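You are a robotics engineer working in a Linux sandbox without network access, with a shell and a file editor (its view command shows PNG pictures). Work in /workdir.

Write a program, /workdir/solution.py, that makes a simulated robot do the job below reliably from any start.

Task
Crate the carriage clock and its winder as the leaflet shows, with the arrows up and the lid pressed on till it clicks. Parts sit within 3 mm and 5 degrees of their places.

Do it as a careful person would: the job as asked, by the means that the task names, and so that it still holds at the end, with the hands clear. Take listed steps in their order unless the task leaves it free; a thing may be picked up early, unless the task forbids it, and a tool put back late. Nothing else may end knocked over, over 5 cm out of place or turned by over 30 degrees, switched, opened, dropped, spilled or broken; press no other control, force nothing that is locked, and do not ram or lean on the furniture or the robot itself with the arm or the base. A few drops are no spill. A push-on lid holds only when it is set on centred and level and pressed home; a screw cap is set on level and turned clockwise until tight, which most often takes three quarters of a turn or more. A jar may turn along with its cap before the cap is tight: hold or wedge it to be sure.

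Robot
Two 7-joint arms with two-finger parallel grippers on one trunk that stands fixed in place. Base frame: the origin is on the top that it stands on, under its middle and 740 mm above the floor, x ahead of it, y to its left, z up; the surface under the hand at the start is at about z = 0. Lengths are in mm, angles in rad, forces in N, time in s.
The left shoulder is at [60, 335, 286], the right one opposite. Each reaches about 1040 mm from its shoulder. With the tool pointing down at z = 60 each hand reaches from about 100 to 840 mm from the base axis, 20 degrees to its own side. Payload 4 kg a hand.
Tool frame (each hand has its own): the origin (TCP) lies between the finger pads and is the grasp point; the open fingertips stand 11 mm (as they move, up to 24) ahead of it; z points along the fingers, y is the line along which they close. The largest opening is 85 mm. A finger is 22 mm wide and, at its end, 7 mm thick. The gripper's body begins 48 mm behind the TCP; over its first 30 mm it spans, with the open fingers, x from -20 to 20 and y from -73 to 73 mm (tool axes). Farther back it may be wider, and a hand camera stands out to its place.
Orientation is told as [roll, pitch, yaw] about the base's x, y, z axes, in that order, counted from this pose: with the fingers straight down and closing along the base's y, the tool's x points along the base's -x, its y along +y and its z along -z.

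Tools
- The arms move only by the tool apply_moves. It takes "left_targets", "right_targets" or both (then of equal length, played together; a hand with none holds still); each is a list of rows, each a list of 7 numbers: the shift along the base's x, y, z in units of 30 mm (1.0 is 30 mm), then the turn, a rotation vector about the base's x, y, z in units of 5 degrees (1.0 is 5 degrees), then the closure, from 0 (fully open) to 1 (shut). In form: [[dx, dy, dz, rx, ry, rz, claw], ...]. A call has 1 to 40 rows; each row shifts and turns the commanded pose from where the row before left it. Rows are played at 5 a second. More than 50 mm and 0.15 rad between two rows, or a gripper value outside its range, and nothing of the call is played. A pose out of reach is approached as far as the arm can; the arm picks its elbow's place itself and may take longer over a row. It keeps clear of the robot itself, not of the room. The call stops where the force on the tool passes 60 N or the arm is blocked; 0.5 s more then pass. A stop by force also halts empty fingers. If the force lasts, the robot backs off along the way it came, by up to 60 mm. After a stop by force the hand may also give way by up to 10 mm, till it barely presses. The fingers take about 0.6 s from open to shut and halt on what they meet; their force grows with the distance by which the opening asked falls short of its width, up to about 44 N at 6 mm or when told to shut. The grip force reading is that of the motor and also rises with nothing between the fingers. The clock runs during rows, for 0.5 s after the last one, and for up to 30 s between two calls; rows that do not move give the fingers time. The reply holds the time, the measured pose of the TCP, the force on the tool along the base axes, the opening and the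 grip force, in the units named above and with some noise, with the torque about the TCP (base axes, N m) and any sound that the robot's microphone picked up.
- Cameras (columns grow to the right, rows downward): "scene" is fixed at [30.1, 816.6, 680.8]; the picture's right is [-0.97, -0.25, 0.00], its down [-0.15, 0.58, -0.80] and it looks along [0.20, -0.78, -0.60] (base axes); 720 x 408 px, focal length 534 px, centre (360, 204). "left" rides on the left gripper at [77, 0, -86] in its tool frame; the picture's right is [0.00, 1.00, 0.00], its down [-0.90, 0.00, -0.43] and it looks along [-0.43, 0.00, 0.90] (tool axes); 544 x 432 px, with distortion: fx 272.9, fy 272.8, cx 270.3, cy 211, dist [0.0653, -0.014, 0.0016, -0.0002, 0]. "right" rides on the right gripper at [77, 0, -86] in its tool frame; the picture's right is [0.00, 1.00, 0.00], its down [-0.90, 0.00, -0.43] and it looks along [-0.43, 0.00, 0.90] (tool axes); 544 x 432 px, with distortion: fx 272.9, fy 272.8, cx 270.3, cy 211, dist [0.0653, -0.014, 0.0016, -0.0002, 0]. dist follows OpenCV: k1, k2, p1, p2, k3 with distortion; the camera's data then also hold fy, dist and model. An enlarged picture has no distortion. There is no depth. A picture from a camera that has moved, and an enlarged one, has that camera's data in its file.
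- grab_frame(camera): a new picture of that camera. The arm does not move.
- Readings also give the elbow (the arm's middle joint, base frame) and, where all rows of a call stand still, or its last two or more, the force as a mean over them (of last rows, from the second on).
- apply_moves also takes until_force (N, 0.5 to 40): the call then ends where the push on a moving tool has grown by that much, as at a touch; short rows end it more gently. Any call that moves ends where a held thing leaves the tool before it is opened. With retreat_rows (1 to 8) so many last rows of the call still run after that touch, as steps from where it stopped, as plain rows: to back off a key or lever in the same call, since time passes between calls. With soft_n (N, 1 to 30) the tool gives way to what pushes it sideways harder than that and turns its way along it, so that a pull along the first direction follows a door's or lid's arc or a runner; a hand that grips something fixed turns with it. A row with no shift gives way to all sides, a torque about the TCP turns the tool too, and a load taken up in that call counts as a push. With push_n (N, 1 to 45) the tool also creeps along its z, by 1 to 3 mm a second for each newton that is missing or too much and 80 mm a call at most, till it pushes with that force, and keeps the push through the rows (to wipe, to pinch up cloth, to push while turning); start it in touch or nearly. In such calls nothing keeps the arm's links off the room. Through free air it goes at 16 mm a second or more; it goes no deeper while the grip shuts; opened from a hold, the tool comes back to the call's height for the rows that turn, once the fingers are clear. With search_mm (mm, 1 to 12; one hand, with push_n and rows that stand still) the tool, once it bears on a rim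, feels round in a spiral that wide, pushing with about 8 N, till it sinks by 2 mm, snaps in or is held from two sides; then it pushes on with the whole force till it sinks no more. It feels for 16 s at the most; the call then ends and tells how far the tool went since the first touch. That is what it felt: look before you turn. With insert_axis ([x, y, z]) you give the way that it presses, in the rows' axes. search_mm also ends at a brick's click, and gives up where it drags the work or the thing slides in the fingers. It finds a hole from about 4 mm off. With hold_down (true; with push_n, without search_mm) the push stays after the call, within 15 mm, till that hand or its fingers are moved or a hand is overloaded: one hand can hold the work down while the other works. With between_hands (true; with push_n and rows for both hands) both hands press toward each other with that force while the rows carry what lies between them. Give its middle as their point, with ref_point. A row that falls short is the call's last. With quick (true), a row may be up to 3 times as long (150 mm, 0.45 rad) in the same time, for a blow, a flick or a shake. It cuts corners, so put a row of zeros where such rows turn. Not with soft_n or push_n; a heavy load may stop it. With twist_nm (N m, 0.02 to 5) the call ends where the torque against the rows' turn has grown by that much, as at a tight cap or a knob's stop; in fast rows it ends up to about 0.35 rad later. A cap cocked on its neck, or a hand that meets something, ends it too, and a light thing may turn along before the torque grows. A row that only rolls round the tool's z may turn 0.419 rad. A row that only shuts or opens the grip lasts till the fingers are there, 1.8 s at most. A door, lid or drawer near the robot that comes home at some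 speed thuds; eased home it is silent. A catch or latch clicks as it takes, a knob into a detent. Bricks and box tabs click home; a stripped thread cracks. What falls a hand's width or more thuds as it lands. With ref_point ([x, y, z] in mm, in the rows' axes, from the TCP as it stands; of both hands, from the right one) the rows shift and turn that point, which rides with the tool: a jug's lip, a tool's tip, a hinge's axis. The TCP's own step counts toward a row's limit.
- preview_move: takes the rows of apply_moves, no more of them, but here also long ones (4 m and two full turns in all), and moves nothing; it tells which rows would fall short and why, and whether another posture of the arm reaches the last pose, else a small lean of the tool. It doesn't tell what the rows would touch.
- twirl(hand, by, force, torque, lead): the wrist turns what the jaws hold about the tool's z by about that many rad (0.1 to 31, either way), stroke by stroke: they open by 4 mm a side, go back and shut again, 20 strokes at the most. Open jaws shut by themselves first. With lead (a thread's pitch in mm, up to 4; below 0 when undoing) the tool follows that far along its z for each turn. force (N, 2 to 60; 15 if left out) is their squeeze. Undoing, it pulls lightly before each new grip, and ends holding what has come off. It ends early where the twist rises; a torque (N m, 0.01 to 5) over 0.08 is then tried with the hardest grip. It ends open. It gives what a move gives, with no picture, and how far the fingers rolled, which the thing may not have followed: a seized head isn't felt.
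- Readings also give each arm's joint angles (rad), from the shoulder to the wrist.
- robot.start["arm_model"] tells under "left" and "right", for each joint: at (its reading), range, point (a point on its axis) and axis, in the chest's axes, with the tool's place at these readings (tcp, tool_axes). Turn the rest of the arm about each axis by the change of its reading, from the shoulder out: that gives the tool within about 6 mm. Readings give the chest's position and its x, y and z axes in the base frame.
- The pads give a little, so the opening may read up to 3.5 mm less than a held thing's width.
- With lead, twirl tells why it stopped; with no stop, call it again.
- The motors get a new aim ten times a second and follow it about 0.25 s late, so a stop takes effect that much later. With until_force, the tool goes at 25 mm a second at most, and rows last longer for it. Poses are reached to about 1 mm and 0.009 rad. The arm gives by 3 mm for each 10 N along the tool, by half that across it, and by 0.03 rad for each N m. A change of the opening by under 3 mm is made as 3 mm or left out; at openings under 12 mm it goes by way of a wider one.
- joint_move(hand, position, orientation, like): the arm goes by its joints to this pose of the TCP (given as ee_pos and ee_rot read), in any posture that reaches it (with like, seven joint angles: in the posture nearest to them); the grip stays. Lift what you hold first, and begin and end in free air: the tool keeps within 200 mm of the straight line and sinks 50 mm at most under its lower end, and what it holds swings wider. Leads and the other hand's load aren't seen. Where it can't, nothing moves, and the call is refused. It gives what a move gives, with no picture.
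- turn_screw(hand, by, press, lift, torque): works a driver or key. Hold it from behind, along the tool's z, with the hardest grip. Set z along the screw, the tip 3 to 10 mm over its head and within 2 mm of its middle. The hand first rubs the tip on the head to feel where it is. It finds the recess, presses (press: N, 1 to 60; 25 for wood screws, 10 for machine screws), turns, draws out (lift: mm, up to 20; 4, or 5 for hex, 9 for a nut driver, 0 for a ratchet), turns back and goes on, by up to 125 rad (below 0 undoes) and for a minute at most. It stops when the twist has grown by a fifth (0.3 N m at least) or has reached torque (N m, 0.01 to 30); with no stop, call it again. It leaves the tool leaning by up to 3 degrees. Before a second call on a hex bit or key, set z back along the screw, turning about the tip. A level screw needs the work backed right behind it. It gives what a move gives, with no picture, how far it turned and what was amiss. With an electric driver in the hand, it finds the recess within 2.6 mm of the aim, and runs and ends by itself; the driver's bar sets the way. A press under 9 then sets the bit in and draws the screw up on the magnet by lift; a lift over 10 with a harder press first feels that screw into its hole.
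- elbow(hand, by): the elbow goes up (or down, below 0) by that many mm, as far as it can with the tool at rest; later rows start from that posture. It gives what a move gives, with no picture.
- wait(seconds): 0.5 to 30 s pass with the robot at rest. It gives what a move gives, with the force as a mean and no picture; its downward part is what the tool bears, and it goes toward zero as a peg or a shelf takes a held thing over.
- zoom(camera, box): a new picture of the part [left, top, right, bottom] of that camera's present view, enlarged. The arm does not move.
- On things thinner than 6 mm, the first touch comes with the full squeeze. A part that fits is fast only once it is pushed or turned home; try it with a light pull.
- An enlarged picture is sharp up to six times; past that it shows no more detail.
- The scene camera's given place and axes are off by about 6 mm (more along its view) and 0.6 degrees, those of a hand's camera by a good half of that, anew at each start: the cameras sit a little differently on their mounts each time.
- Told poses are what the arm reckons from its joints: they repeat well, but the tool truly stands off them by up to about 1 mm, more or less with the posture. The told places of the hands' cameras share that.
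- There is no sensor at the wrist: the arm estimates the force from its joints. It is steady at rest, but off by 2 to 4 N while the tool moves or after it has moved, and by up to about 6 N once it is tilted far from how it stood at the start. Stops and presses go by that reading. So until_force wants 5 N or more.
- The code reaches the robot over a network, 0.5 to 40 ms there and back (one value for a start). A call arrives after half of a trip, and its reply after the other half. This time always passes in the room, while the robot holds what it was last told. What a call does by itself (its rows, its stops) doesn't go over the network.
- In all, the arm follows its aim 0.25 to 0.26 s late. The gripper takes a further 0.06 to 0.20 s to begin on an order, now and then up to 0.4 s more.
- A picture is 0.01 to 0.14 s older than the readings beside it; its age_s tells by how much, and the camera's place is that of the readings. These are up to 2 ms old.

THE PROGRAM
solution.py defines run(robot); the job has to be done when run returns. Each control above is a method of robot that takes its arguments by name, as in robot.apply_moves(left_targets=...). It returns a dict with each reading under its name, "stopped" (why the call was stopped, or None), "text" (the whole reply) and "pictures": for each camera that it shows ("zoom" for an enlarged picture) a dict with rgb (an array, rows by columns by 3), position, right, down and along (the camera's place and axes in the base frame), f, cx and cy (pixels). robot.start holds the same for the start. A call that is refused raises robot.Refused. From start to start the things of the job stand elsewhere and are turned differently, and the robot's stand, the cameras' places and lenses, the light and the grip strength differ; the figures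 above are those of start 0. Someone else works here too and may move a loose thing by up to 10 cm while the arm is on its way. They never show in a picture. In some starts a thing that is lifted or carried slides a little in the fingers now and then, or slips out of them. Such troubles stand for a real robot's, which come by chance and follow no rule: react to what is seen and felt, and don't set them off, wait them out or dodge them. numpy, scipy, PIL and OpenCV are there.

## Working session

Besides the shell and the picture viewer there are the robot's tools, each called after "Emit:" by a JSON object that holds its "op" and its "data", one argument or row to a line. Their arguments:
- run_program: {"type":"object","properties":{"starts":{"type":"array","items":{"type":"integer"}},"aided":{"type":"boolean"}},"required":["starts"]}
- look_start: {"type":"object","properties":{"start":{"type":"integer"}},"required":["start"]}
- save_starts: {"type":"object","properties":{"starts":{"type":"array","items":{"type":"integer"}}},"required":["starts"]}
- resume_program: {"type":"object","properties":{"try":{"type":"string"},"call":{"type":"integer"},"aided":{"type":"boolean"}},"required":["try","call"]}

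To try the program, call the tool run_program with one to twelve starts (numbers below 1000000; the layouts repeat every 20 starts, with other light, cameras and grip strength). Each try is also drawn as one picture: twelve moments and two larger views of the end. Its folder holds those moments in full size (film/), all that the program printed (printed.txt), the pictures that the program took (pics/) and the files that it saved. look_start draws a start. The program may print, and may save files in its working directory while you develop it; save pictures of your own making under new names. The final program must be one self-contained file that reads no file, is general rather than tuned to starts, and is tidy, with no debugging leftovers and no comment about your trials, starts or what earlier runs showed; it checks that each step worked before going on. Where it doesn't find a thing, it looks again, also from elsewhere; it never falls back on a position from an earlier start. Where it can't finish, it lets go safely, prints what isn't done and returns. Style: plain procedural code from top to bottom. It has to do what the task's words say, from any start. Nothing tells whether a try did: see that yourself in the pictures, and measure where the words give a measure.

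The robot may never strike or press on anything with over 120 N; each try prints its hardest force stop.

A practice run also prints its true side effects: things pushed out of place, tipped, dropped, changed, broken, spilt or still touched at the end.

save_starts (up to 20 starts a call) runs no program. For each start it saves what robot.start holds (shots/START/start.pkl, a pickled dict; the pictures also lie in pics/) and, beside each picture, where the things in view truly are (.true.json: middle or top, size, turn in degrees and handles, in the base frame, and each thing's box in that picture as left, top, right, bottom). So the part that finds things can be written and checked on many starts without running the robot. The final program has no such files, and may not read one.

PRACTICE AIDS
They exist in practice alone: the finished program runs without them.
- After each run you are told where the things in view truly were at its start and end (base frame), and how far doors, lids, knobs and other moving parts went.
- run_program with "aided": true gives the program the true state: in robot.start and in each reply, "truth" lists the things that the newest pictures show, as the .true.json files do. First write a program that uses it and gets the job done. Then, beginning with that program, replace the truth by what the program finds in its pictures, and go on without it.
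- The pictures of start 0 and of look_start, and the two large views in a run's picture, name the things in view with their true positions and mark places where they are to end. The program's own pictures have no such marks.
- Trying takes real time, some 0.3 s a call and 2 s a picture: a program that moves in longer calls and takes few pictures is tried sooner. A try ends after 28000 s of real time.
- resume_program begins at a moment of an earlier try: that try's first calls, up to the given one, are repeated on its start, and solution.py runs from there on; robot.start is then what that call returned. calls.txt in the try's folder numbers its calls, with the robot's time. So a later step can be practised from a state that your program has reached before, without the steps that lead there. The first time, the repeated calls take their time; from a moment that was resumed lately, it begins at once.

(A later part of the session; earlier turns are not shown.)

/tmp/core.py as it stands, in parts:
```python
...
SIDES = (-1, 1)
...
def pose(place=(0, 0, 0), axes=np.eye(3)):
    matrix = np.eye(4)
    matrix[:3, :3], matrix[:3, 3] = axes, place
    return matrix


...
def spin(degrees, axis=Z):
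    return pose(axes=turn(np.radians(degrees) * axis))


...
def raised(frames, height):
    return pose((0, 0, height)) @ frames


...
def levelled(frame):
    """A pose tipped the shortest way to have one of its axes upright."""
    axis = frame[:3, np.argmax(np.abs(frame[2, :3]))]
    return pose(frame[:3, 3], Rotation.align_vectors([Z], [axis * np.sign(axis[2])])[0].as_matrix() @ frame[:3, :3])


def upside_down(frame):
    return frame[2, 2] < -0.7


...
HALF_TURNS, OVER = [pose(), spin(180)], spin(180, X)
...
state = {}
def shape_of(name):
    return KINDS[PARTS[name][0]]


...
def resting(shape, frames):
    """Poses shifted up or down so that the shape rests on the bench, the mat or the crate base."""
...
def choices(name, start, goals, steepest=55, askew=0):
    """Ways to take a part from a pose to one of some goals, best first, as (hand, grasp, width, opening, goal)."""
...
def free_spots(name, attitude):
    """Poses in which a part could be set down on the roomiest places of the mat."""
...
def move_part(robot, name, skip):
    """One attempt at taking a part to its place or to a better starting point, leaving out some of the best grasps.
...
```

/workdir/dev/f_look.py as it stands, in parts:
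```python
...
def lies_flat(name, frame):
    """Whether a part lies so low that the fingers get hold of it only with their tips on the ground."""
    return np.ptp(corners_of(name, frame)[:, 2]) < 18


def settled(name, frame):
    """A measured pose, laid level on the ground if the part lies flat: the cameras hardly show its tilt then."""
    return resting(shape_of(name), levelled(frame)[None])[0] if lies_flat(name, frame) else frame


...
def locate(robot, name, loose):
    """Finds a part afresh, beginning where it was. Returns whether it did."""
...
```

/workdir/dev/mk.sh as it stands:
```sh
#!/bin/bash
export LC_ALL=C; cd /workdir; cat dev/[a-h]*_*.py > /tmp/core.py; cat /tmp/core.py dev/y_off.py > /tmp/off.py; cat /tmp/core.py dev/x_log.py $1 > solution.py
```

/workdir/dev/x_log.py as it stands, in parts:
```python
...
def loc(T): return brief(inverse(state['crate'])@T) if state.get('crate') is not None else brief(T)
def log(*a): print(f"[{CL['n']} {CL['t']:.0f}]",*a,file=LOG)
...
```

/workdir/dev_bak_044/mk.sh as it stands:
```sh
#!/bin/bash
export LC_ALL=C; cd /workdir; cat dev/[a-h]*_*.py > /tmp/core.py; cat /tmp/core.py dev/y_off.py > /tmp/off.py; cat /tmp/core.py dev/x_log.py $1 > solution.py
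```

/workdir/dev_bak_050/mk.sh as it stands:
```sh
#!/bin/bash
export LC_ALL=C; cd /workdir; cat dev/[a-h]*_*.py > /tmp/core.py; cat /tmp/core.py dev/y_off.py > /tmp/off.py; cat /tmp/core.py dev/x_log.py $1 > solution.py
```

Emit:
{"op": "run_program", "data": {
  "starts": [166,169,175,160,164,170]
}}

```text
start 166: the program ran to its end; ended at 297 s after 199 calls; force stops 0; side effects: none; picture: runs/052_start166/film.png
truly, at the start (base frame, mm): foam bed middle [305.0, 332.0, 29.0], turned -88.0 degrees; carriage clock middle [255.0, 629.0, 20.0], turned -155.0 degrees; clock winder middle [200.0, 475.0, 43.0], turned -90.0 degrees; foam cap middle [109.0, 111.0, 20.0], turned 85.0 degrees; corner post middle [385.0, 300.0, 78.0], turned -90.0 degrees; corner post middle [385.0, 365.0, 78.0], turned -90.0 degrees; corner post middle [385.0, 430.0, 78.0], turned -90.0 degrees; corner post middle [385.0, 495.0, 78.0], turned -90.0 degrees; long panel middle [400.0, -80.0, 61.0], turned -90.0 degrees; short panel middle [400.0, -225.0, 61.0], turned -90.0 degrees; long panel middle [345.0, -80.0, 61.0], turned -90.0 degrees; short panel middle [345.0, -225.0, 61.0], turned -90.0 degrees; crate lid middle [141.0, -185.0, 31.0], turned -165.0 degrees; crate base middle [285.0, 130.0, 37.0], turned -90.0 degrees; crate leaflet middle [556.0, 144.0, 133.0], turned -91.0 degrees; crate job board middle [285.0, 130.0, 15.0], turned -90.0 degrees
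truly, at the end (base frame, mm): foam bed middle [286.0, 130.0, 69.0], turned -90.0 degrees; carriage clock middle [255.0, 629.0, 20.0], turned -155.0 degrees; clock winder middle [286.0, 83.0, 89.0], turned -91.0 degrees; foam cap middle [108.0, 111.0, 20.0], turned 86.0 degrees; corner post middle [385.0, 300.0, 78.0], turned -90.0 degrees; corner post middle [385.0, 365.0, 78.0], turned -90.0 degrees; corner post middle [385.0, 430.0, 78.0], turned -90.0 degrees; corner post middle [385.0, 495.0, 78.0], turned -90.0 degrees; long panel middle [400.0, -80.0, 61.0], turned -90.0 degrees; long panel middle [345.0, -80.0, 61.0], turned -90.0 degrees; short panel middle [345.0, -225.0, 61.0], turned -90.0 degrees; crate lid middle [141.0, -185.0, 31.0], turned -165.0 degrees; orange t-shirt middle [271.0, -470.0, 32.0], its own corners (two of the hem, then the upper outer ends) [[186.0, -485.0, 2.0], [263.0, -467.0, 1.0], [319.0, -569.0, 1.0], [214.0, -397.0, 1.0]], the middle of its top edge [361.0, -498.0, 2.0], 20% lying open; towel middle [272.0, 786.0, 21.0], its own corners [[236.0, 759.0, 3.0], [321.0, 681.0, 3.0], [300.0, 943.0, 5.0], [138.0, 787.0, 4.0]], 30% lying open
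The clock is crated and the lid is on.
bed:p ! winder:l winder:l winder:a winder:p t 297 pics 56 cpu 13

start 169: the program ran to its end; ended at 363 s after 223 calls; force stops 0; side effects: none; picture: runs/052_start169/film.png
truly, at the start (base frame, mm): foam bed middle [269.0, 308.0, 29.0], turned -4.0 degrees; carriage clock middle [311.0, 415.0, 50.0], turned 90.0 degrees; clock winder middle [200.0, 475.0, 43.0], turned -90.0 degrees; foam cap middle [132.0, 84.0, 26.0], turned -104.0 degrees; corner post middle [385.0, 300.0, 78.0], turned -90.0 degrees; corner post middle [385.0, 365.0, 78.0], turned -90.0 degrees; corner post middle [385.0, 430.0, 78.0], turned -90.0 degrees; corner post middle [385.0, 495.0, 78.0], turned -90.0 degrees; long panel middle [400.0, -80.0, 61.0], turned -90.0 degrees; short panel middle [400.0, -225.0, 61.0], turned -90.0 degrees; long panel middle [345.0, -80.0, 61.0], turned -90.0 degrees; short panel middle [345.0, -225.0, 61.0], turned -90.0 degrees; crate lid middle [135.0, -178.0, 31.0], turned 20.0 degrees; crate base middle [285.0, 130.0, 37.0], turned -90.0 degrees; crate leaflet middle [562.0, 140.0, 133.0], turned -91.0 degrees; crate job board middle [285.0, 130.0, 15.0], turned -90.0 degrees
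truly, at the end (base frame, mm): foam bed middle [285.0, 130.0, 69.0], turned -90.0 degrees; carriage clock middle [311.0, 415.0, 50.0], turned 90.0 degrees; clock winder middle [223.0, 465.0, 17.0], turned -54.0 degrees; foam cap middle [132.0, 84.0, 26.0], turned -104.0 degrees; corner post middle [385.0, 300.0, 78.0], turned -90.0 degrees; corner post middle [385.0, 365.0, 78.0], turned -90.0 degrees; corner post middle [385.0, 430.0, 78.0], turned -90.0 degrees; corner post middle [385.0, 495.0, 78.0], turned -90.0 degrees; long panel middle [400.0, -80.0, 61.0], turned -90.0 degrees; short panel middle [400.0, -225.0, 61.0], turned -90.0 degrees; long panel middle [345.0, -80.0, 61.0], turned -90.0 degrees; short panel middle [345.0, -225.0, 61.0], turned -90.0 degrees; crate lid middle [135.0, -178.0, 31.0], turned 20.0 degrees; orange t-shirt middle [271.0, -470.0, 32.0], its own corners (two of the hem, then the upper outer ends) [[186.0, -485.0, 2.0], [263.0, -467.0, 1.0], [319.0, -569.0, 1.0], [214.0, -397.0, 1.0]], the middle of its top edge [361.0, -498.0, 2.0], 20% lying open; towel middle [272.0, 786.0, 21.0], its own corners [[236.0, 759.0, 3.0], [321.0, 681.0, 3.0], [300.0, 943.0, 5.0], [138.0, 787.0, 4.0]], 30% lying open
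The clock is crated and the lid is on.
bed:p ! winder:l winder:l winder:l winder:l winder:l winder:l winder:l winder:l winder:l winder:l GAVEUP-winder t 363 pics 79 cpu 16

start 175: the program ran to its end; ended at 281 s after 189 calls; force stops 0; side effects: none; picture: runs/052_start175/film.png
truly, at the start (base frame, mm): foam bed middle [340.0, -110.0, 29.0], turned -90.0 degrees; carriage clock middle [305.0, 4.0, 50.0], turned 21.0 degrees; clock winder middle [250.0, 25.0, 43.0], turned -90.0 degrees; foam cap middle [142.0, -122.0, 19.0], turned 175.0 degrees; corner post middle [435.0, -150.0, 78.0], turned -90.0 degrees; corner post middle [435.0, -85.0, 78.0], turned -90.0 degrees; corner post middle [435.0, -20.0, 78.0], turned -90.0 degrees; corner post middle [435.0, 45.0, 78.0], turned -90.0 degrees; long panel middle [450.0, -530.0, 61.0], turned -90.0 degrees; short panel middle [450.0, -675.0, 61.0], turned -90.0 degrees; long panel middle [395.0, -530.0, 61.0], turned -90.0 degrees; short panel middle [395.0, -675.0, 61.0], turned -90.0 degrees; crate lid middle [195.0, -577.0, 31.0], turned 75.0 degrees; orange t-shirt middle [321.0, -921.0, 32.0], its own corners (two of the hem, then the upper outer ends) [[236.0, -935.0, 2.0], [313.0, -917.0, 1.0], [369.0, -1019.0, 1.0], [264.0, -847.0, 1.0]], the middle of its top edge [411.0, -949.0, 2.0], 20% lying open; crate leaflet middle [606.0, -300.0, 133.0], turned -89.0 degrees; crate base middle [335.0, -320.0, 37.0], turned -90.0 degrees
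truly, at the end (base frame, mm): foam bed middle [335.0, -319.0, 69.0], turned -90.0 degrees; carriage clock middle [305.0, 4.0, 50.0], turned 21.0 degrees; clock winder middle [336.0, -366.0, 89.0], turned 90.0 degrees; foam cap middle [142.0, -123.0, 19.0], turned 175.0 degrees; corner post middle [435.0, -150.0, 78.0], turned -90.0 degrees; corner post middle [435.0, -85.0, 78.0], turned -90.0 degrees; corner post middle [435.0, -20.0, 78.0], turned -90.0 degrees; corner post middle [435.0, 45.0, 78.0], turned -90.0 degrees; long panel middle [450.0, -530.0, 61.0], turned -90.0 degrees; short panel middle [450.0, -675.0, 61.0], turned -90.0 degrees; long panel middle [395.0, -530.0, 61.0], turned -90.0 degrees; short panel middle [395.0, -675.0, 61.0], turned -90.0 degrees; crate lid middle [195.0, -577.0, 31.0], turned 75.0 degrees; towel middle [322.0, 336.0, 21.0], its own corners [[286.0, 309.0, 3.0], [372.0, 231.0, 3.0], [351.0, 492.0, 5.0], [188.0, 337.0, 4.0]], 30% lying open; crate base middle [335.0, -320.0, 37.0], turned -90.0 degrees; crate job board middle [335.0, -320.0, 15.0], turned -90.0 degrees
The clock is crated and the lid is on.
bed:p ! winder:l winder:l winder:a winder:p t 281 pics 58 cpu 13

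start 160: the program ran to its end; ended at 226 s after 161 calls; force stops 0; side effects: none; picture: runs/052_start160/film.png
truly, at the start (base frame, mm): foam bed middle [290.0, 240.0, 29.0], turned -90.0 degrees; carriage clock middle [430.0, 413.0, 50.0], turned 91.0 degrees; clock winder middle [200.0, 375.0, 43.0], turned -90.0 degrees; foam cap middle [152.0, 8.0, 26.0], turned 36.0 degrees; corner post middle [385.0, 200.0, 78.0], turned -90.0 degrees; corner post middle [385.0, 265.0, 78.0], turned -90.0 degrees; corner post middle [385.0, 330.0, 78.0], turned -90.0 degrees; corner post middle [385.0, 395.0, 78.0], turned -90.0 degrees; long panel middle [400.0, -180.0, 61.0], turned -90.0 degrees; short panel middle [400.0, -325.0, 61.0], turned -90.0 degrees; long panel middle [345.0, -180.0, 61.0], turned -90.0 degrees; short panel middle [345.0, -325.0, 61.0], turned -90.0 degrees; crate lid middle [225.0, -333.0, 31.0], turned -139.0 degrees; crate base middle [285.0, 30.0, 37.0], turned -90.0 degrees; crate job board middle [285.0, 30.0, 15.0], turned -90.0 degrees; crate leaflet middle [561.0, 32.0, 133.0], turned -92.0 degrees
truly, at the end (base frame, mm): foam bed middle [285.0, 29.0, 69.0], turned -90.0 degrees; carriage clock middle [430.0, 413.0, 50.0], turned 91.0 degrees; clock winder middle [286.0, -17.0, 89.0], turned -90.0 degrees; foam cap middle [152.0, 8.0, 26.0], turned 36.0 degrees; corner post middle [385.0, 200.0, 78.0], turned -90.0 degrees; corner post middle [385.0, 265.0, 78.0], turned -90.0 degrees; corner post middle [385.0, 330.0, 78.0], turned -90.0 degrees; corner post middle [385.0, 395.0, 78.0], turned -90.0 degrees; long panel middle [400.0, -180.0, 61.0], turned -90.0 degrees; short panel middle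 [400.0, -325.0, 61.0], turned -90.0 degrees; long panel middle [345.0, -180.0, 61.0], turned -90.0 degrees; short panel middle [345.0, -325.0, 61.0], turned -90.0 degrees; crate lid middle [225.0, -333.0, 31.0], turned -139.0 degrees; orange t-shirt middle [271.0, -571.0, 32.0], its own corners (two of the hem, then the upper outer ends) [[186.0, -585.0, 2.0], [263.0, -567.0, 1.0], [319.0, -669.0, 1.0], [214.0, -497.0, 1.0]], the middle of its top edge [361.0, -599.0, 2.0], 20% lying open; towel middle [272.0, 686.0, 21.0], its own corners [[236.0, 659.0, 3.0], [322.0, 581.0, 3.0], [301.0, 842.0, 5.0], [138.0, 687.0, 4.0]], 30% lying open
The clock is crated and the lid is on.
bed:p ! winder:l winder:a winder:p t 226 pics 50 cpu 12

start 164: the program ran to its end; ended at 270 s after 183 calls; force stops 0; side effects: none; picture: runs/052_start164/film.png
truly, at the start (base frame, mm): foam bed middle [340.0, 290.0, 29.0], turned -90.0 degrees; carriage clock middle [334.0, 393.0, 50.0], turned 157.0 degrees; foam cap middle [208.0, 203.0, 26.0], turned -97.0 degrees; corner post middle [435.0, 250.0, 78.0], turned -90.0 degrees; corner post middle [435.0, 315.0, 78.0], turned -90.0 degrees; corner post middle [435.0, 380.0, 78.0], turned -90.0 degrees; corner post middle [435.0, 445.0, 78.0], turned -90.0 degrees; long panel middle [450.0, -130.0, 61.0], turned -90.0 degrees; short panel middle [450.0, -275.0, 61.0], turned -90.0 degrees; long panel middle [395.0, -130.0, 61.0], turned -90.0 degrees; short panel middle [395.0, -275.0, 61.0], turned -90.0 degrees; crate lid middle [281.0, -294.0, 31.0], turned -86.0 degrees; crate base middle [335.0, 80.0, 37.0], turned -90.0 degrees; crate job board middle [335.0, 80.0, 15.0], turned -90.0 degrees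; crate leaflet middle [608.0, 88.0, 133.0], turned -89.0 degrees
truly, at the end (base frame, mm): foam bed middle [335.0, 81.0, 69.0], turned -89.0 degrees; carriage clock middle [334.0, 393.0, 50.0], turned 157.0 degrees; clock winder middle [337.0, 33.0, 89.0], turned 91.0 degrees; foam cap middle [208.0, 203.0, 26.0], turned -97.0 degrees; corner post middle [435.0, 250.0, 78.0], turned -90.0 degrees; corner post middle [435.0, 315.0, 78.0], turned -90.0 degrees; corner post middle [435.0, 380.0, 78.0], turned -90.0 degrees; corner post middle [435.0, 445.0, 78.0], turned -90.0 degrees; crate lid middle [281.0, -294.0, 31.0], turned -86.0 degrees; orange t-shirt middle [321.0, -520.0, 32.0], its own corners (two of the hem, then the upper outer ends) [[236.0, -535.0, 2.0], [313.0, -517.0, 1.0], [369.0, -619.0, 1.0], [264.0, -447.0, 1.0]], the middle of its top edge [411.0, -548.0, 2.0], 20% lying open; towel middle [322.0, 736.0, 21.0], its own corners [[286.0, 709.0, 3.0], [371.0, 631.0, 3.0], [350.0, 893.0, 5.0], [188.0, 737.0, 4.0]], 30% lying open
The clock is crated and the lid is on.
bed:p ! winder:l winder:l winder:a winder:p t 270 pics 56 cpu 12

start 170: the program ran to its end; ended at 238 s after 139 calls; force stops 0; side effects: none; picture: runs/052_start170/film.png
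truly, at the start (base frame, mm): foam bed middle [360.0, 407.0, 29.0], turned 110.0 degrees; carriage clock middle [386.0, 520.0, 50.0], turned 104.0 degrees; clock winder middle [250.0, 525.0, 43.0], turned -90.0 degrees; foam cap middle [192.0, 369.0, 26.0], turned -102.0 degrees; corner post middle [435.0, 350.0, 78.0], turned -90.0 degrees; corner post middle [435.0, 415.0, 78.0], turned -90.0 degrees; corner post middle [435.0, 480.0, 78.0], turned -90.0 degrees; corner post middle [435.0, 545.0, 78.0], turned -90.0 degrees; long panel middle [450.0, -30.0, 61.0], turned -90.0 degrees; short panel middle [450.0, -175.0, 61.0], turned -90.0 degrees; long panel middle [395.0, -30.0, 61.0], turned -90.0 degrees; short panel middle [395.0, -175.0, 61.0], turned -90.0 degrees; crate lid middle [215.0, -144.0, 31.0], turned 48.0 degrees; crate base middle [335.0, 180.0, 37.0], turned -90.0 degrees; crate job board middle [335.0, 180.0, 15.0], turned -90.0 degrees; crate leaflet middle [615.0, 180.0, 133.0], turned -90.0 degrees
truly, at the end (base frame, mm): foam bed middle [335.0, 180.0, 69.0], turned -90.0 degrees; carriage clock middle [386.0, 520.0, 50.0], turned 104.0 degrees; clock winder middle [288.0, 288.0, 32.0], turned 2.0 degrees; foam cap middle [192.0, 369.0, 26.0], turned -102.0 degrees; corner post middle [435.0, 350.0, 78.0], turned -90.0 degrees; corner post middle [435.0, 415.0, 78.0], turned -90.0 degrees; corner post middle [435.0, 480.0, 78.0], turned -90.0 degrees; corner post middle [435.0, 545.0, 78.0], turned -90.0 degrees; long panel middle [450.0, -30.0, 61.0], turned -90.0 degrees; short panel middle [450.0, -175.0, 61.0], turned -90.0 degrees; long panel middle [395.0, -30.0, 61.0], turned -90.0 degrees; short panel middle [395.0, -175.0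, 61.0], turned -90.0 degrees; crate lid middle [215.0, -144.0, 31.0], turned 48.0 degrees; orange t-shirt middle [321.0, -421.0, 32.0], its own corners (two of the hem, then the upper outer ends) [[236.0, -435.0, 2.0], [313.0, -417.0, 1.0], [369.0, -519.0, 1.0], [264.0, -347.0, 1.0]], the middle of its top edge [411.0, -449.0, 2.0], 20% lying open; towel middle [322.0, 836.0, 21.0], its own corners [[286.0, 809.0, 3.0], [372.0, 731.0, 3.0], [351.0, 992.0, 5.0], [188.0, 837.0, 4.0]], 30% lying open
The clock is crated and the lid is on.
bed:l bed:p ! winder:l GAVEUP-winder t 238 pics 55 cpu 23
```

```bash
cd /workdir; cat /tmp/h2c.txt /tmp/h2b.txt; dev/lg 052_start169 DROP 36; echo; dev/lg 052_start170 "." 70 | grep -v "search (\(62\|84\|176\)"
```

```text
(0, 0) @[56, -147, -127] | m cap:l n6 w58 o80 45/45 [200, -100, 0] | m cap:l n127 w58 o80 0/0 [200, -100, 0] | m cap:l n4 w58 o80 45/45 [-380, 0, 0] | OK
(1, 0) @[-99, -112, -18] | foam cap:NONE | BAD
(2, 0) @[-74, -123, 33] | m cap:r n65 w58 o80 0/0 [-200, -20, -12] | m cap:l n5 w58 o80 45/45 [160, -20, 0] | m cap:l n128 w58 o80 0/0 [-380, 0, 0] | m cap:l n22 w58 o80 45/45 [-380, 0, 0] | OK
(3, 0) @[-165, -151, -150] | m cap:r n10 w58 o80 45/45 [180, -20, 0] | m cap:r n267 w58 o80 0/0 [-200, -20, 0] | m cap:l n13 w58 o80 45/45 [-380, 0, 180] | OK
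(4, 0) @[-73, -126, 133] | m cap:l n8 w58 o80 15/15 [-380, 0, -2] | m cap:l n37 w58 o80 45/45 [200, -100, 0] | m cap:l n346 w58 o80 0/0 [200, -100, 0] | m cap:l n14 w58 o80 45/45 [-200, -20, 0] | OK
(5, 0) @[-129, -195, 16] | m cap:r n10 w58 o80 15/15 [-380, 0, -29] | m cap:l n4 w58 o72 45/45 [180, -100, 0] | m cap:l n3 w58 o80 46/46 [-380, 0, 0] | OK
(6, 0) @[56, -174, 135] | m cap:r n7 w58 o80 45/45 [180, -20, 0] | m cap:r n156 w58 o80 0/0 [180, -20, 0] | m cap:r n8 w58 o80 45/45 [-380, 0, 0] | OK
(7, 0) @[-63, -128, -64] | m cap:r n3 w58 o80 46/46 [-200, -20, 0] | m cap:r n367 w58 o80 0/0 [-200, -20, 0] | m cap:r n26 w58 o80 45/45 [180, -20, 45] | OK
(8, 0) @[-151, -162, -76] | m cap:r n6 w58 o80 45/45 [-380, 0, 0] | m cap:l n28 w58 o80 45/45 [-200, -20, 0] | OK
(9, 0) @[24, -201, 23] | m cap:r n18 w58 o80 0/0 [-200, -20, -157] | m cap:r n4 w58 o80 45/45 [180, -20, 0] | m cap:r n156 w58 o80 0/0 [180, -20, 0] | m cap:r n8 w58 o80 45/45 [-380, 0, 180] | OK
(10, 0) @[-144, -119, 122] | m cap:l n4 w58 o66 45/45 [180, -40, 0] | m cap:l n7 w58 o66 45/45 [180, -40, -45] | OK
(11, 0) @[-72, -118, 10] | foam cap:NONE | BAD
(12, 0) @[-145, -106, 65] | m cap:r n105 w58 o80 0/0 [-200, -20, 20] | m cap:r n3 w58 o80 45/45 [160, -100, 0] | m cap:l n262 w58 o80 0/0 [160, -100, 0] | m cap:l n14 w58 o80 45/45 [-380, 0, 0] | OK
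(13, 0) @[-8, -120, 1] | m cap:l n103 w58 o66 0/0 [180, -20, 91] | m cap:l n21 w58 o80 45/45 [-380, 0, 0] | m cap:l n16 w58 o80 45/45 [180, -20, 90] | OK
(14, 0) @[-118, -175, 108] | m cap:r n35 w58 o80 45/45 [-200, -20, 0] | m cap:r n291 w58 o80 0/0 [-200, -20, 0] | m cap:l n11 w58 o80 45/45 [-200, -20, -45] | OK
(15, 0) @[-81, -135, 16] | m cap:r n13 w58 o80 45/45 [320, -20, 0] | m cap:r n256 w58 o80 0/0 [320, -20, 0] | m cap:r n26 w58 o66 45/45 [-380, 0, 45] | OK
(16, 0) @[49, -127, -111] | m cap:l n138 w58 o80 0/0 [160, -100, -66] | m cap:l n8 w58 o80 45/45 [-380, 0, 0] | m cap:l n8 w58 o80 45/45 [160, -100, -90] | OK
(17, 0) @[-150, -156, -95] | m cap:r n16 w58 o80 45/45 [200, -40, 0] | m cap:r n174 w58 o80 0/0 [200, -40, 0] | m cap:r n16 w58 o80 45/45 [-380, 0, 135] | OK
(18, 0) @[-53, -131, 3] | m cap:r n65 w58 o80 0/0 [200, -40, 48] | m cap:r n22 w58 o80 45/45 [-200, -20, 0] | m cap:l n273 w58 o80 0/0 [-380, 0, 0] | m cap:l n44 w58 o80 45/45 [200, -40, 135] | OK
(19, 0) @[-94, -119, 22] | m cap:r n33 w58 o80 0/0 [-200, -20, 22] | m cap:r n3 w58 o80 45/45 [160, -100, 0] | m cap:l n155 w58 o80 0/0 [160, -100, 0] | m cap:l n4 w58 o80 45/45 [-380, 0, 180] | OK
(0, 0) @[-172, -12, -127] | m bed:l n25 w58 o80 0/0 [200, -100, 143] | m bed:l n3 w58 o80 45/45 [-220, -40, 0] | m bed:r n89 w58 o80 0/0 [-220, -40, 0] | m bed:r n12 w58 o80 45/45 [200, -100, 180] | OK
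(1, 0) @[-196, -46, 94] | m bed:r n126 w58 o80 0/0 [-220, -20, 49] | m bed:r n10 w58 o80 45/45 [-220, -20, 0] | m bed:r n10 w58 o80 45/45 [-220, -20, 45] | OK
(2, 0) @[-198, -1, 33] | m bed:l n1 w58 o80 46/46 [-220, -40, 0] | m bed:l n8 w58 o80 45/45 [-380, 0, 0] | OK
(3, 0) @[-261, 15, -150] | m bed:l n4 w58 o80 46/46 [-380, 0, 0] | m bed:l n23 w58 o80 45/45 [-380, 0, 0] | OK
(4, 0) @[-183, 3, -15] | m bed:l n40 w58 o80 0/0 [200, -100, -150] | m bed:r n2 w58 o80 45/45 [200, -100, 0] | m bed:r n326 w58 o80 0/0 [-180, 0, 0] | m bed:l n2 w58 o80 45/45 [200, -100, 135] | OK
(5, 0) @[-215, -25, 16] | m bed:r n48 w58 o80 0/0 [-220, -40, -29] | m bed:l n5 w58 o80 45/45 [180, -100, 0] | m bed:l n174 w58 o80 0/0 [180, -100, 0] | m bed:l n6 w58 o80 45/45 [-220, -40, 45] | OK
(6, 0) @[-228, -1, -77] | m bed:r n4 w58 o80 0/0 [-220, -40, 13] | m bed:r n2 w58 o80 45/45 [-220, -40, 0] | m bed:l n37 w58 o80 15/15 [-380, 0, 0] | m bed:r n16 w58 o80 45/45 [-220, -40, 45] | OK
(7, 0) @[-205, 27, -161] | m bed:r n4 w58 o80 15/15 [-220, -80, -116] | m bed:r n1 w58 o80 45/45 [-220, -80, 0] | m bed:r n77 w58 o80 0/0 [-220, -80, 0] | m bed:r n13 w58 o80 45/45 [-220, -80, -135] | OK
(8, 0) @[-171, -39, -76] | m bed:r n14 w58 o80 0/0 [-220, -20, -31] | m bed:l n3 w58 o80 45/45 [-220, -20, 0] | foam bed:NONE | BAD
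(9, 0) @[-196, -67, 23] | foam bed:NONE | BAD
(10, 0) @[-171, -1, 122] | m bed:r n2 w58 o72 45/45 [-200, -20, 0] | m bed:l n26 w58 o80 0/0 [-200, -20, 0] | m bed:r n7 w58 o80 45/45 [-200, -20, 135] | OK
(11, 0) @[51, 157, 10] | m bed:l n5 w58 o72 45/45 [-220, -40, 0] | m bed:l n3 w58 o80 45/45 [200, -40, 135] | OK
(12, 0) @[-162, -20, 41] | m bed:r n30 w58 o80 0/0 [-260, -20, -49] | m bed:l n2 w58 o80 45/45 [-260, -20, 0] | m bed:l n1 w58 o80 45/45 [-260, -20, -45] | OK
(13, 0) @[-46, 163, 1] | m bed:l n2 w58 o72 46/46 [-220, -80, 0] | m bed:r n153 w58 o80 0/0 [-220, -80, 0] | m bed:r n12 w58 o80 45/45 [-220, -80, 45] | OK
(14, 0) @[-219, 13, -89] | m bed:r n13 w58 o80 45/45 [-220, -20, 0] | m bed:r n385 w58 o80 0/0 [-220, -20, 0] | m bed:r n22 w58 o80 45/45 [-220, -20, -90] | OK
(15, 0) @[-166, -34, -12] | m bed:l n2 w58 o72 46/46 [-200, -20, 0] | m bed:l n35 w58 o80 0/0 [-200, -20, 0] | m bed:r n2 w58 o80 45/45 [-200, -20, 45] | OK
(16, 0) @[-175, -15, -111] | m bed:r n1 w58 o80 46/46 [-220, -40, 0] | m bed:r n270 w58 o80 0/0 [-220, -40, 0] | m bed:r n22 w58 o80 45/45 [-220, -40, 45] | OK
(17, 0) @[-178, -16, -95] | m bed:r n5 w58 o80 46/46 [-240, -20, 0] | m bed:l n68 w58 o80 0/0 [200, -40, 0] | m bed:r n5 w58 o80 45/45 [200, -40, -135] | OK
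(18, 0) @[-180, 20, 30] | m bed:l n4 w58 o80 45/45 [200, -40, 0] | m bed:l n18 w58 o80 45/45 [200, -40, 135] | OK
(19, 0) @[-195, -3, -166] | m bed:l n2 w58 o80 46/46 [-220, -40, 0] | m bed:r n65 w58 o80 0/0 [-220, -40, 0] | m bed:r n4 w58 o80 45/45 [-220, -40, 45] | OK
[68 107] DROP winder [-317.93 -79.07 90.86 -20.61 -0.38 40.74]
[72 112] move_part winder ==> lost 
[76 116] refit #24 inspect v[24, 25] UNSEEN sup [0.16, 0.25, 0.34, 0.37] n 210 d [0 0.] [-317.9 -79.2 38.7 -20.6 -0.4 40.6] 
[76 116] inspect -> False 
[80 122] search (24, 7, 50) v[26, 27] 0.46 [-333.34 -61.76 19.35 91.75 5.83 -142.34] 
[80 122] inspect -> True 
[80 122] plan winder n 8 final True left w 24 o 38.0 slant 46/46 goal [47 0 89 0 0 0.] 
[88 136] fit #28 see_site v[28, 29, 30] sup 0.89 n 102 d [0.59 0.22] [0.43 0.03 -0.4 0.04 -0.02 -0.22] 
[93 146] refit #29 see_part v[31] UNSEEN sup [0.02, 0.13, 0.33, 0.61] n 74 d [0 0.] [-333.3 -61.8 33.5 90 0 -142.4] 
[93 146] move_part winder ==> lost 
[97 152] refit #34 inspect v[32, 33] sup [0.21, 0.95] n 164 d [16.5 7.2] [-333.7 -61.5 17 90.4 7.1 -143.7] 
[97 152] inspect -> True 
[97 152] plan winder n 8 final True left w 24 o 38.0 slant 46/46 goal [47 0 89 0 0 0.] 
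[103 161] fit #35 see_site v[34, 35, 36] sup 0.84 n 103 d [0.55 0.16] [0.37 0.19 -0.35 0.03 -0.01 -0.15] 
[109 172] refit #36 see_part v[37] UNSEEN sup [0.03, 0.13, 0.35, 0.34] n 74 d [0 0.] [-333.7 -61.5 33.5 90 0 -143.8] 
[109 172] move_part winder ==> lost 
[113 178] refit #41 inspect v[38, 39] sup [0.13, 0.9, 0.91] n 164 d [16.6 6.7] [-333.8 -61.7 16.9 90.7 6.7 -143.9] 
[113 178] inspect -> True 
[113 178] plan winder n 8 final True left w 24 o 38.0 slant 46/46 goal [47 0 89 0 0 0.] 
[123 191] fit #43 see_site v[40, 41, 42] sup 0.91 n 127 d [0.46 0.16] [0.43 -0.02 -0.16 0 -0.07 -0.14] 
[128 201] refit #44 see_part v[43] UNSEEN sup [0.03, 0.18, 0.31, 0.4] n 70 d [0 0.] [-333.8 -61.7 33.5 90 -0 -144.] 
[128 201] move_part winder ==> lost 
[132 207] refit #49 inspect v[44, 45] sup [0.1, 0.95] n 164 d [16.2 6.8] [-333.8 -61.6 17.3 90.7 6.8 -143.9] 
[132 207] inspect -> True 
[132 207] plan winder n 8 final True left w 24 o 38.0 slant 46/46 goal [47 0 89 0 0 0.] 
[140 218] fit #50 see_site v[46, 47, 48] sup 1.00 n 127 d [0.65 0.21] [0.61 0.22 0.08 0.02 -0.08 -0.19] 
[146 229] refit #51 see_part v[49] UNSEEN sup [0.03, 0.13, 0.21, 0.39] n 65 d [0 0.] [-333.8 -61.6 33.5 90 0 -144.] 
[146 229] move_part winder ==> lost 
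[150 235] refit #56 inspect v[50, 51] sup [0.09, 0.95] n 164 d [16.3 6.8] [-333.8 -61.8 17.2 90.8 6.8 -144.] 
[150 235] inspect -> True 
[150 235] plan winder n 8 final True left w 24 o 38.0 slant 46/46 goal [47 0 89 0 0 0.] 
[155 244] fit #57 see_site v[52, 53, 54] sup 0.94 n 124 d [0.37 0.23] [0.33 0.02 -0.16 0.01 -0.04 -0.22] 
[160 254] refit #58 see_part v[55] UNSEEN sup [0.04, 0.13, 0.34, 0.42] n 74 d [0 0.] [-333.8 -61.8 33.5 90 0 -144.] 
[160 254] move_part winder ==> lost 
[164 260] refit #63 inspect v[56, 57] sup [0.11, 0.94] n 164 d [16 6.9] [-333.7 -61.7 17.5 90.7 6.8 -144.] 
[164 260] inspect -> True 

[5 6] calibrate left True 
[6 6] calibrate right True 
[9 14] search (184, 126, 40) v[3] 0.57 [333.96 180.19 35.73 -0.64 0.28 -89.98] 
[11 17] fit #0 find_crate v[4] sup 1.00 n 252 d [0.56 0.12] [-0.13 0.55 33.96 -0.01 0.03 -0.12] 
[13 19] search (118, 58, 30) v[5] 0.87 [-226.91 24.51 30.62 0.91 0.19 20.24] 1.3s
[15 24] fit #1 find_leaflet v[5, 6] sup 0.97 n 54 d [0.48 0.35] [-0.08 253.78 132.91 -27.03 0.23 0.26] 
[21 39] search (118, 58, 30) v[7, 8] 1.05 [-226.78 24.73 29.15 0.59 0.03 -159.51] 2.8s
[21 39] fit #2 evidence v[7, 8] sup 1.00 n 201 d [0.41 0.06] [-226.96 24.95 28.85 0.62 0.03 -159.57] 
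[21 39] fit #3 evidence v[] sup 0.00 n 0 d [0 0.] [-226.78 24.73 29.15 -179.41 0.03 -159.51] 
[21 39] fit #4 evidence v[7, 8] sup 1.00 n 234 d [0.04 0.02] [-226.82 24.72 29.04 0.4 -0.08 -159.49] 
[21 39] fit #5 evidence v[7, 8] sup 0.00 n 234 d [0 0.] [-226.8 24.76 29.04 -0.41 0.07 20.51] 
[21 39] inspect -> True 3.2s
[21 39] plan foam bed n 16 final True left w 58 o 80.0 slant 0/0 goal [0 0 69 0 0 0.] 
[26 50] fit #6 see_site v[9, 10, 11] sup 0.98 n 324 d [0.96 0.15] [-0.74 0.57 -0.22 -0.03 0.13 0.07] 
[29 59] refit #7 see_part v[12] sup [1.0] n 172 d [0.9 0.3] [-226.4 24.5 28.3 0.2 0.1 -159.7] 
[35 65] refit #8 see_part v[13] UNSEEN sup [0.06, 0.12, 0.23, 0.23] n 180 d [0 0.] [-226.4 24.5 28.3 0.2 0.1 -159.7] 
[36 66] pick -> False 
[36 66] move_part foam bed ==> lost 
[40 74] search (118, 58, 30) v[14, 15] 0.98 [-211.15 -42.26 29.89 0.36 0.3 -165.4] 2.4s
[40 74] fit #12 evidence v[14, 15] sup 1.00 n 288 d [0.54 0.16] [-211.17 -42.23 29.35 0.38 0.14 -165.43] 
[40 74] fit #13 evidence v[] sup 0.00 n 0 d [0 0.] [-211.15 -42.26 29.89 -179.64 0.3 -165.4] 
[40 74] fit #14 evidence v[14, 15] sup 1.00 n 312 d [0.28 0.07] [-210.94 -42.22 29.83 0.23 0.15 -165.44] 
[40 74] fit #15 evidence v[14, 15] sup 0.00 n 312 d [0 0.] [-211.21 -42.29 29.78 -0.23 -0.21 14.57] 
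[40 74] inspect -> True 2.7s
[40 74] plan foam bed n 41 final True left w 58 o 80.0 slant 15/15 goal [0 0 69 0 0 0.] 
[44 79] fit #16 see_site v[16, 17, 18] sup 0.99 n 295 d [1.14 0.23] [-0.86 0.74 -0.14 0.04 0.21 0.1] 
[47 84] refit #17 see_part v[19] sup [1.0] n 178 d [1.7 0.3] [-210.4 -42.8 28.3 0 0.1 -165.7] 
[53 90] refit #18 see_part v[20] sup [1.0] n 189 d [0.3 0.2] [-210.2 -42.6 28.3 0 0.3 -165.7] 
[57 96] refit #19 see_load v[21] sup [0.99] n 171 d [0.2 0.4] [-210.3 -42.8 73.8 -0.5 0.2 -165.8] 
[57 96] pick -> True 
[60 102] refit #20 see_load v[22] sup [0.95] n 171 d [0.1 0.1] [-0.6 0.6 93.2 -0 0.2 0.1] 
[62 106] lower to 68.9 F [2.3 0.3 1.4] o 53.6 part [-0.9 1 68.6 -0.2 0.2 0.2] 
[63 106] refit #21 see_load v[23] sup [0.93, 0.93] n 159 d [0.1 0.2] [-0.8 1 68.6 0 0.3 0.2] 
[63 106] slides_in -> True 
[66 108] refit #23 see_part v[24] sup [0.99] n 167 d [0.4 0.1] [-0.8 1 68.7 -0 0.1 0.2] 
[66 108] move_part foam bed ==> placed 
[66 108] plan winder n 39 final True left w 24 o 46.0 slant 0/0 goal [47 0 89 0 0 0.] 
[71 114] fit #24 see_site v[25, 26, 27] sup 0.91 n 216 d [0.65 0.43] [-0.24 0.22 -0.57 -0.14 -0.06 0.4] 
[73 118] refit #25 see_part v[28] sup [0.98] n 89 d [1.3 0.4] [-344.8 -86.2 43 -0.4 0 0.1] 
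[75 120] refit #26 see_part v[29] sup [0.99] n 88 d [0.3 0.3] [-344.8 -86.4 42.7 -0.6 0.1 0.4] 
[79 125] refit #28 see_load v[30] sup [0.93, 0.98] n 100 d [0.8 0.4] [-345.3 -87.4 87.3 -0.5 0.6 0.2] 
[79 125] pick -> True 
[80 134] DROP winder [-115.3 -35.2 110.39 19.48 0.62 72.2]
[84 139] move_part winder ==> lost 
[88 148] refit #29 inspect v[31, 32] UNSEEN sup [0.2, 0.39, 0.36, 0.48] n 208 d [0 0.] [-115 -35.9 38.8 19.4 0.5 72.2] 
[88 148] inspect -> False 
[92 156] search (24, 7, 50) v[33, 34] 0.00 [-77.82 -32.14 60.42 103.16 3.22 -80.84] 
[92 156] inspect -> False 
[94 160] search (24, 7, 50) v[35] 0.14 [-104.98 -39.2 58.77 93.1 1.94 76.67] 
[96 162] search (24, 7, 50) v[36] 0.12 [-291.39 81.41 42.94 -3.56 7.25 -29.64] 
[98 166] search (24, 7, 50) v[37] 0.06 [-79.21 -29.47 79.17 19.46 -4.43 92.06] 
[101 170] search (24, 7, 50) v[38] 0.33 [-120.66 -38.33 39.19 -1.9 2.68 149.63] 
[103 174] search (24, 7, 50) v[39] 0.58 [-109.51 -43.8 43.87 5.48 -6.16 137.34] 
[107 181] search (24, 7, 50) v[40, 41] 0.00 [-102.06 -51.37 37.05 11.08 -4.37 91.98] 
[107 181] inspect -> False 
[109 185] search (24, 7, 50) v[42] 0.39 [-98.74 -50.85 63.24 9.71 -3.07 120.58] 
[111 188] search (24, 7, 50) v[43] 0.19 [-109.84 -46.33 41.54 -8.15 -0.27 132.01] 
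[113 190] search (24, 7, 50) v[44] 0.10 [-101.46 -52.68 66.22 110.72 -1.02 64.87] 
[115 194] search (24, 7, 50) v[45] 0.03 [288.17 -69.88 40.06 4.09 5.55 166.32] 
[117 197] search (24, 7, 50) v[46] 0.21 [-91.55 -45.57 57.51 80.32 -2.71 101.83] 
[119 200] search (24, 7, 50) v[47] 0.37 [-199.2 -743.32 18.55 115.8 9.42 -25.2] 
[121 204] search (24, 7, 50) v[48] 0.23 [-68.18 -51.62 70.12 120.86 0.89 -94.33] 
[124 209] search (24, 7, 50) v[49] 0.34 [-77.47 28.97 64.95 104.32 -9.66 -176.85] 
[126 211] search (24, 7, 50) v[50] 0.25 [-74.48 26.7 59.27 88.78 -4.54 -161.73] 
[129 217] search (24, 7, 50) v[51] 0.05 [247.28 126.94 23.96 77.15 2.29 36.76] 
[131 220] search (24, 7, 50) v[52] 0.24 [555.83 -26.25 26.02 -4.66 6.04 164.23] 
```

```bash
cd /workdir; python3 - <<'EOF'
p='dev/f_look.py'; s=open(p).read()
old="""    return resting(shape_of(name), levelled(frame)[None])[0] if lies_flat(name, frame) else frame
"""
new="""    if not lies_flat(name, frame):
        return frame
    ground = resting(shape_of(name), levelled(frame)[None])[0, 2, 3]
    return raised(levelled(frame), np.clip(ground - frame[2, 3], -3, 3))
"""
assert old in s; s=s.replace(old,new); open(p,'w').write(s)
EOF
cat > /tmp/flip.py <<'EOF'


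# turn a foam part upside down by the planner's own means, then install it as usual
_install=install; _plan0=plan
def install(robot,name):
    seed=int(robot.start['pictures']['scene']['rgb'].sum())
    victim=FLIP
    if name not in (('foam bed',) if victim=='foam bed' else ('foam bed','clock','foam cap')): return True
    if name==victim:
        def wrong(name):
            here=state['parts'][name]
            att=[OVER] if abs(here[2,2])<.5 else [spin(90*s,Y) for s in SIDES]
            on=np.concatenate([free_spots(name,a) for a in att])
            f=choices(name,here,on)
            if f: return f,False
            spots=free_spots(name,pose(axes=levelled(here)[:3,:3]))
            ways=np.array([len(choices(name,s,on)) for s in spots])
            return choices(name,here,spots[ways>ways.max(initial=0)/3]) or choices(name,here,spots[ways>0]),False
        globals()['plan']=wrong
        for k in range(6):
            if not locate(robot,name,True): break
            log('SETUP',loc(state['parts'][name]))
            if upside_down(state['parts'][name]): break
            move_part(robot,name,0)
        globals()['plan']=_plan0; CL['res'].append('!'); log('FLIPPED')
    if not _install(robot,name): CL['res'].append('GAVEUP-'+name)
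    return True
EOF
(echo; echo; echo "FLIP='foam cap'"; cat /tmp/flip.py) > /tmp/flipc.py; (echo; echo; echo "FLIP='foam bed'"; cat /tmp/flip.py) > /tmp/flipb.py; bash dev/mk.sh /tmp/flipc.py
```

```text
(no output)
```

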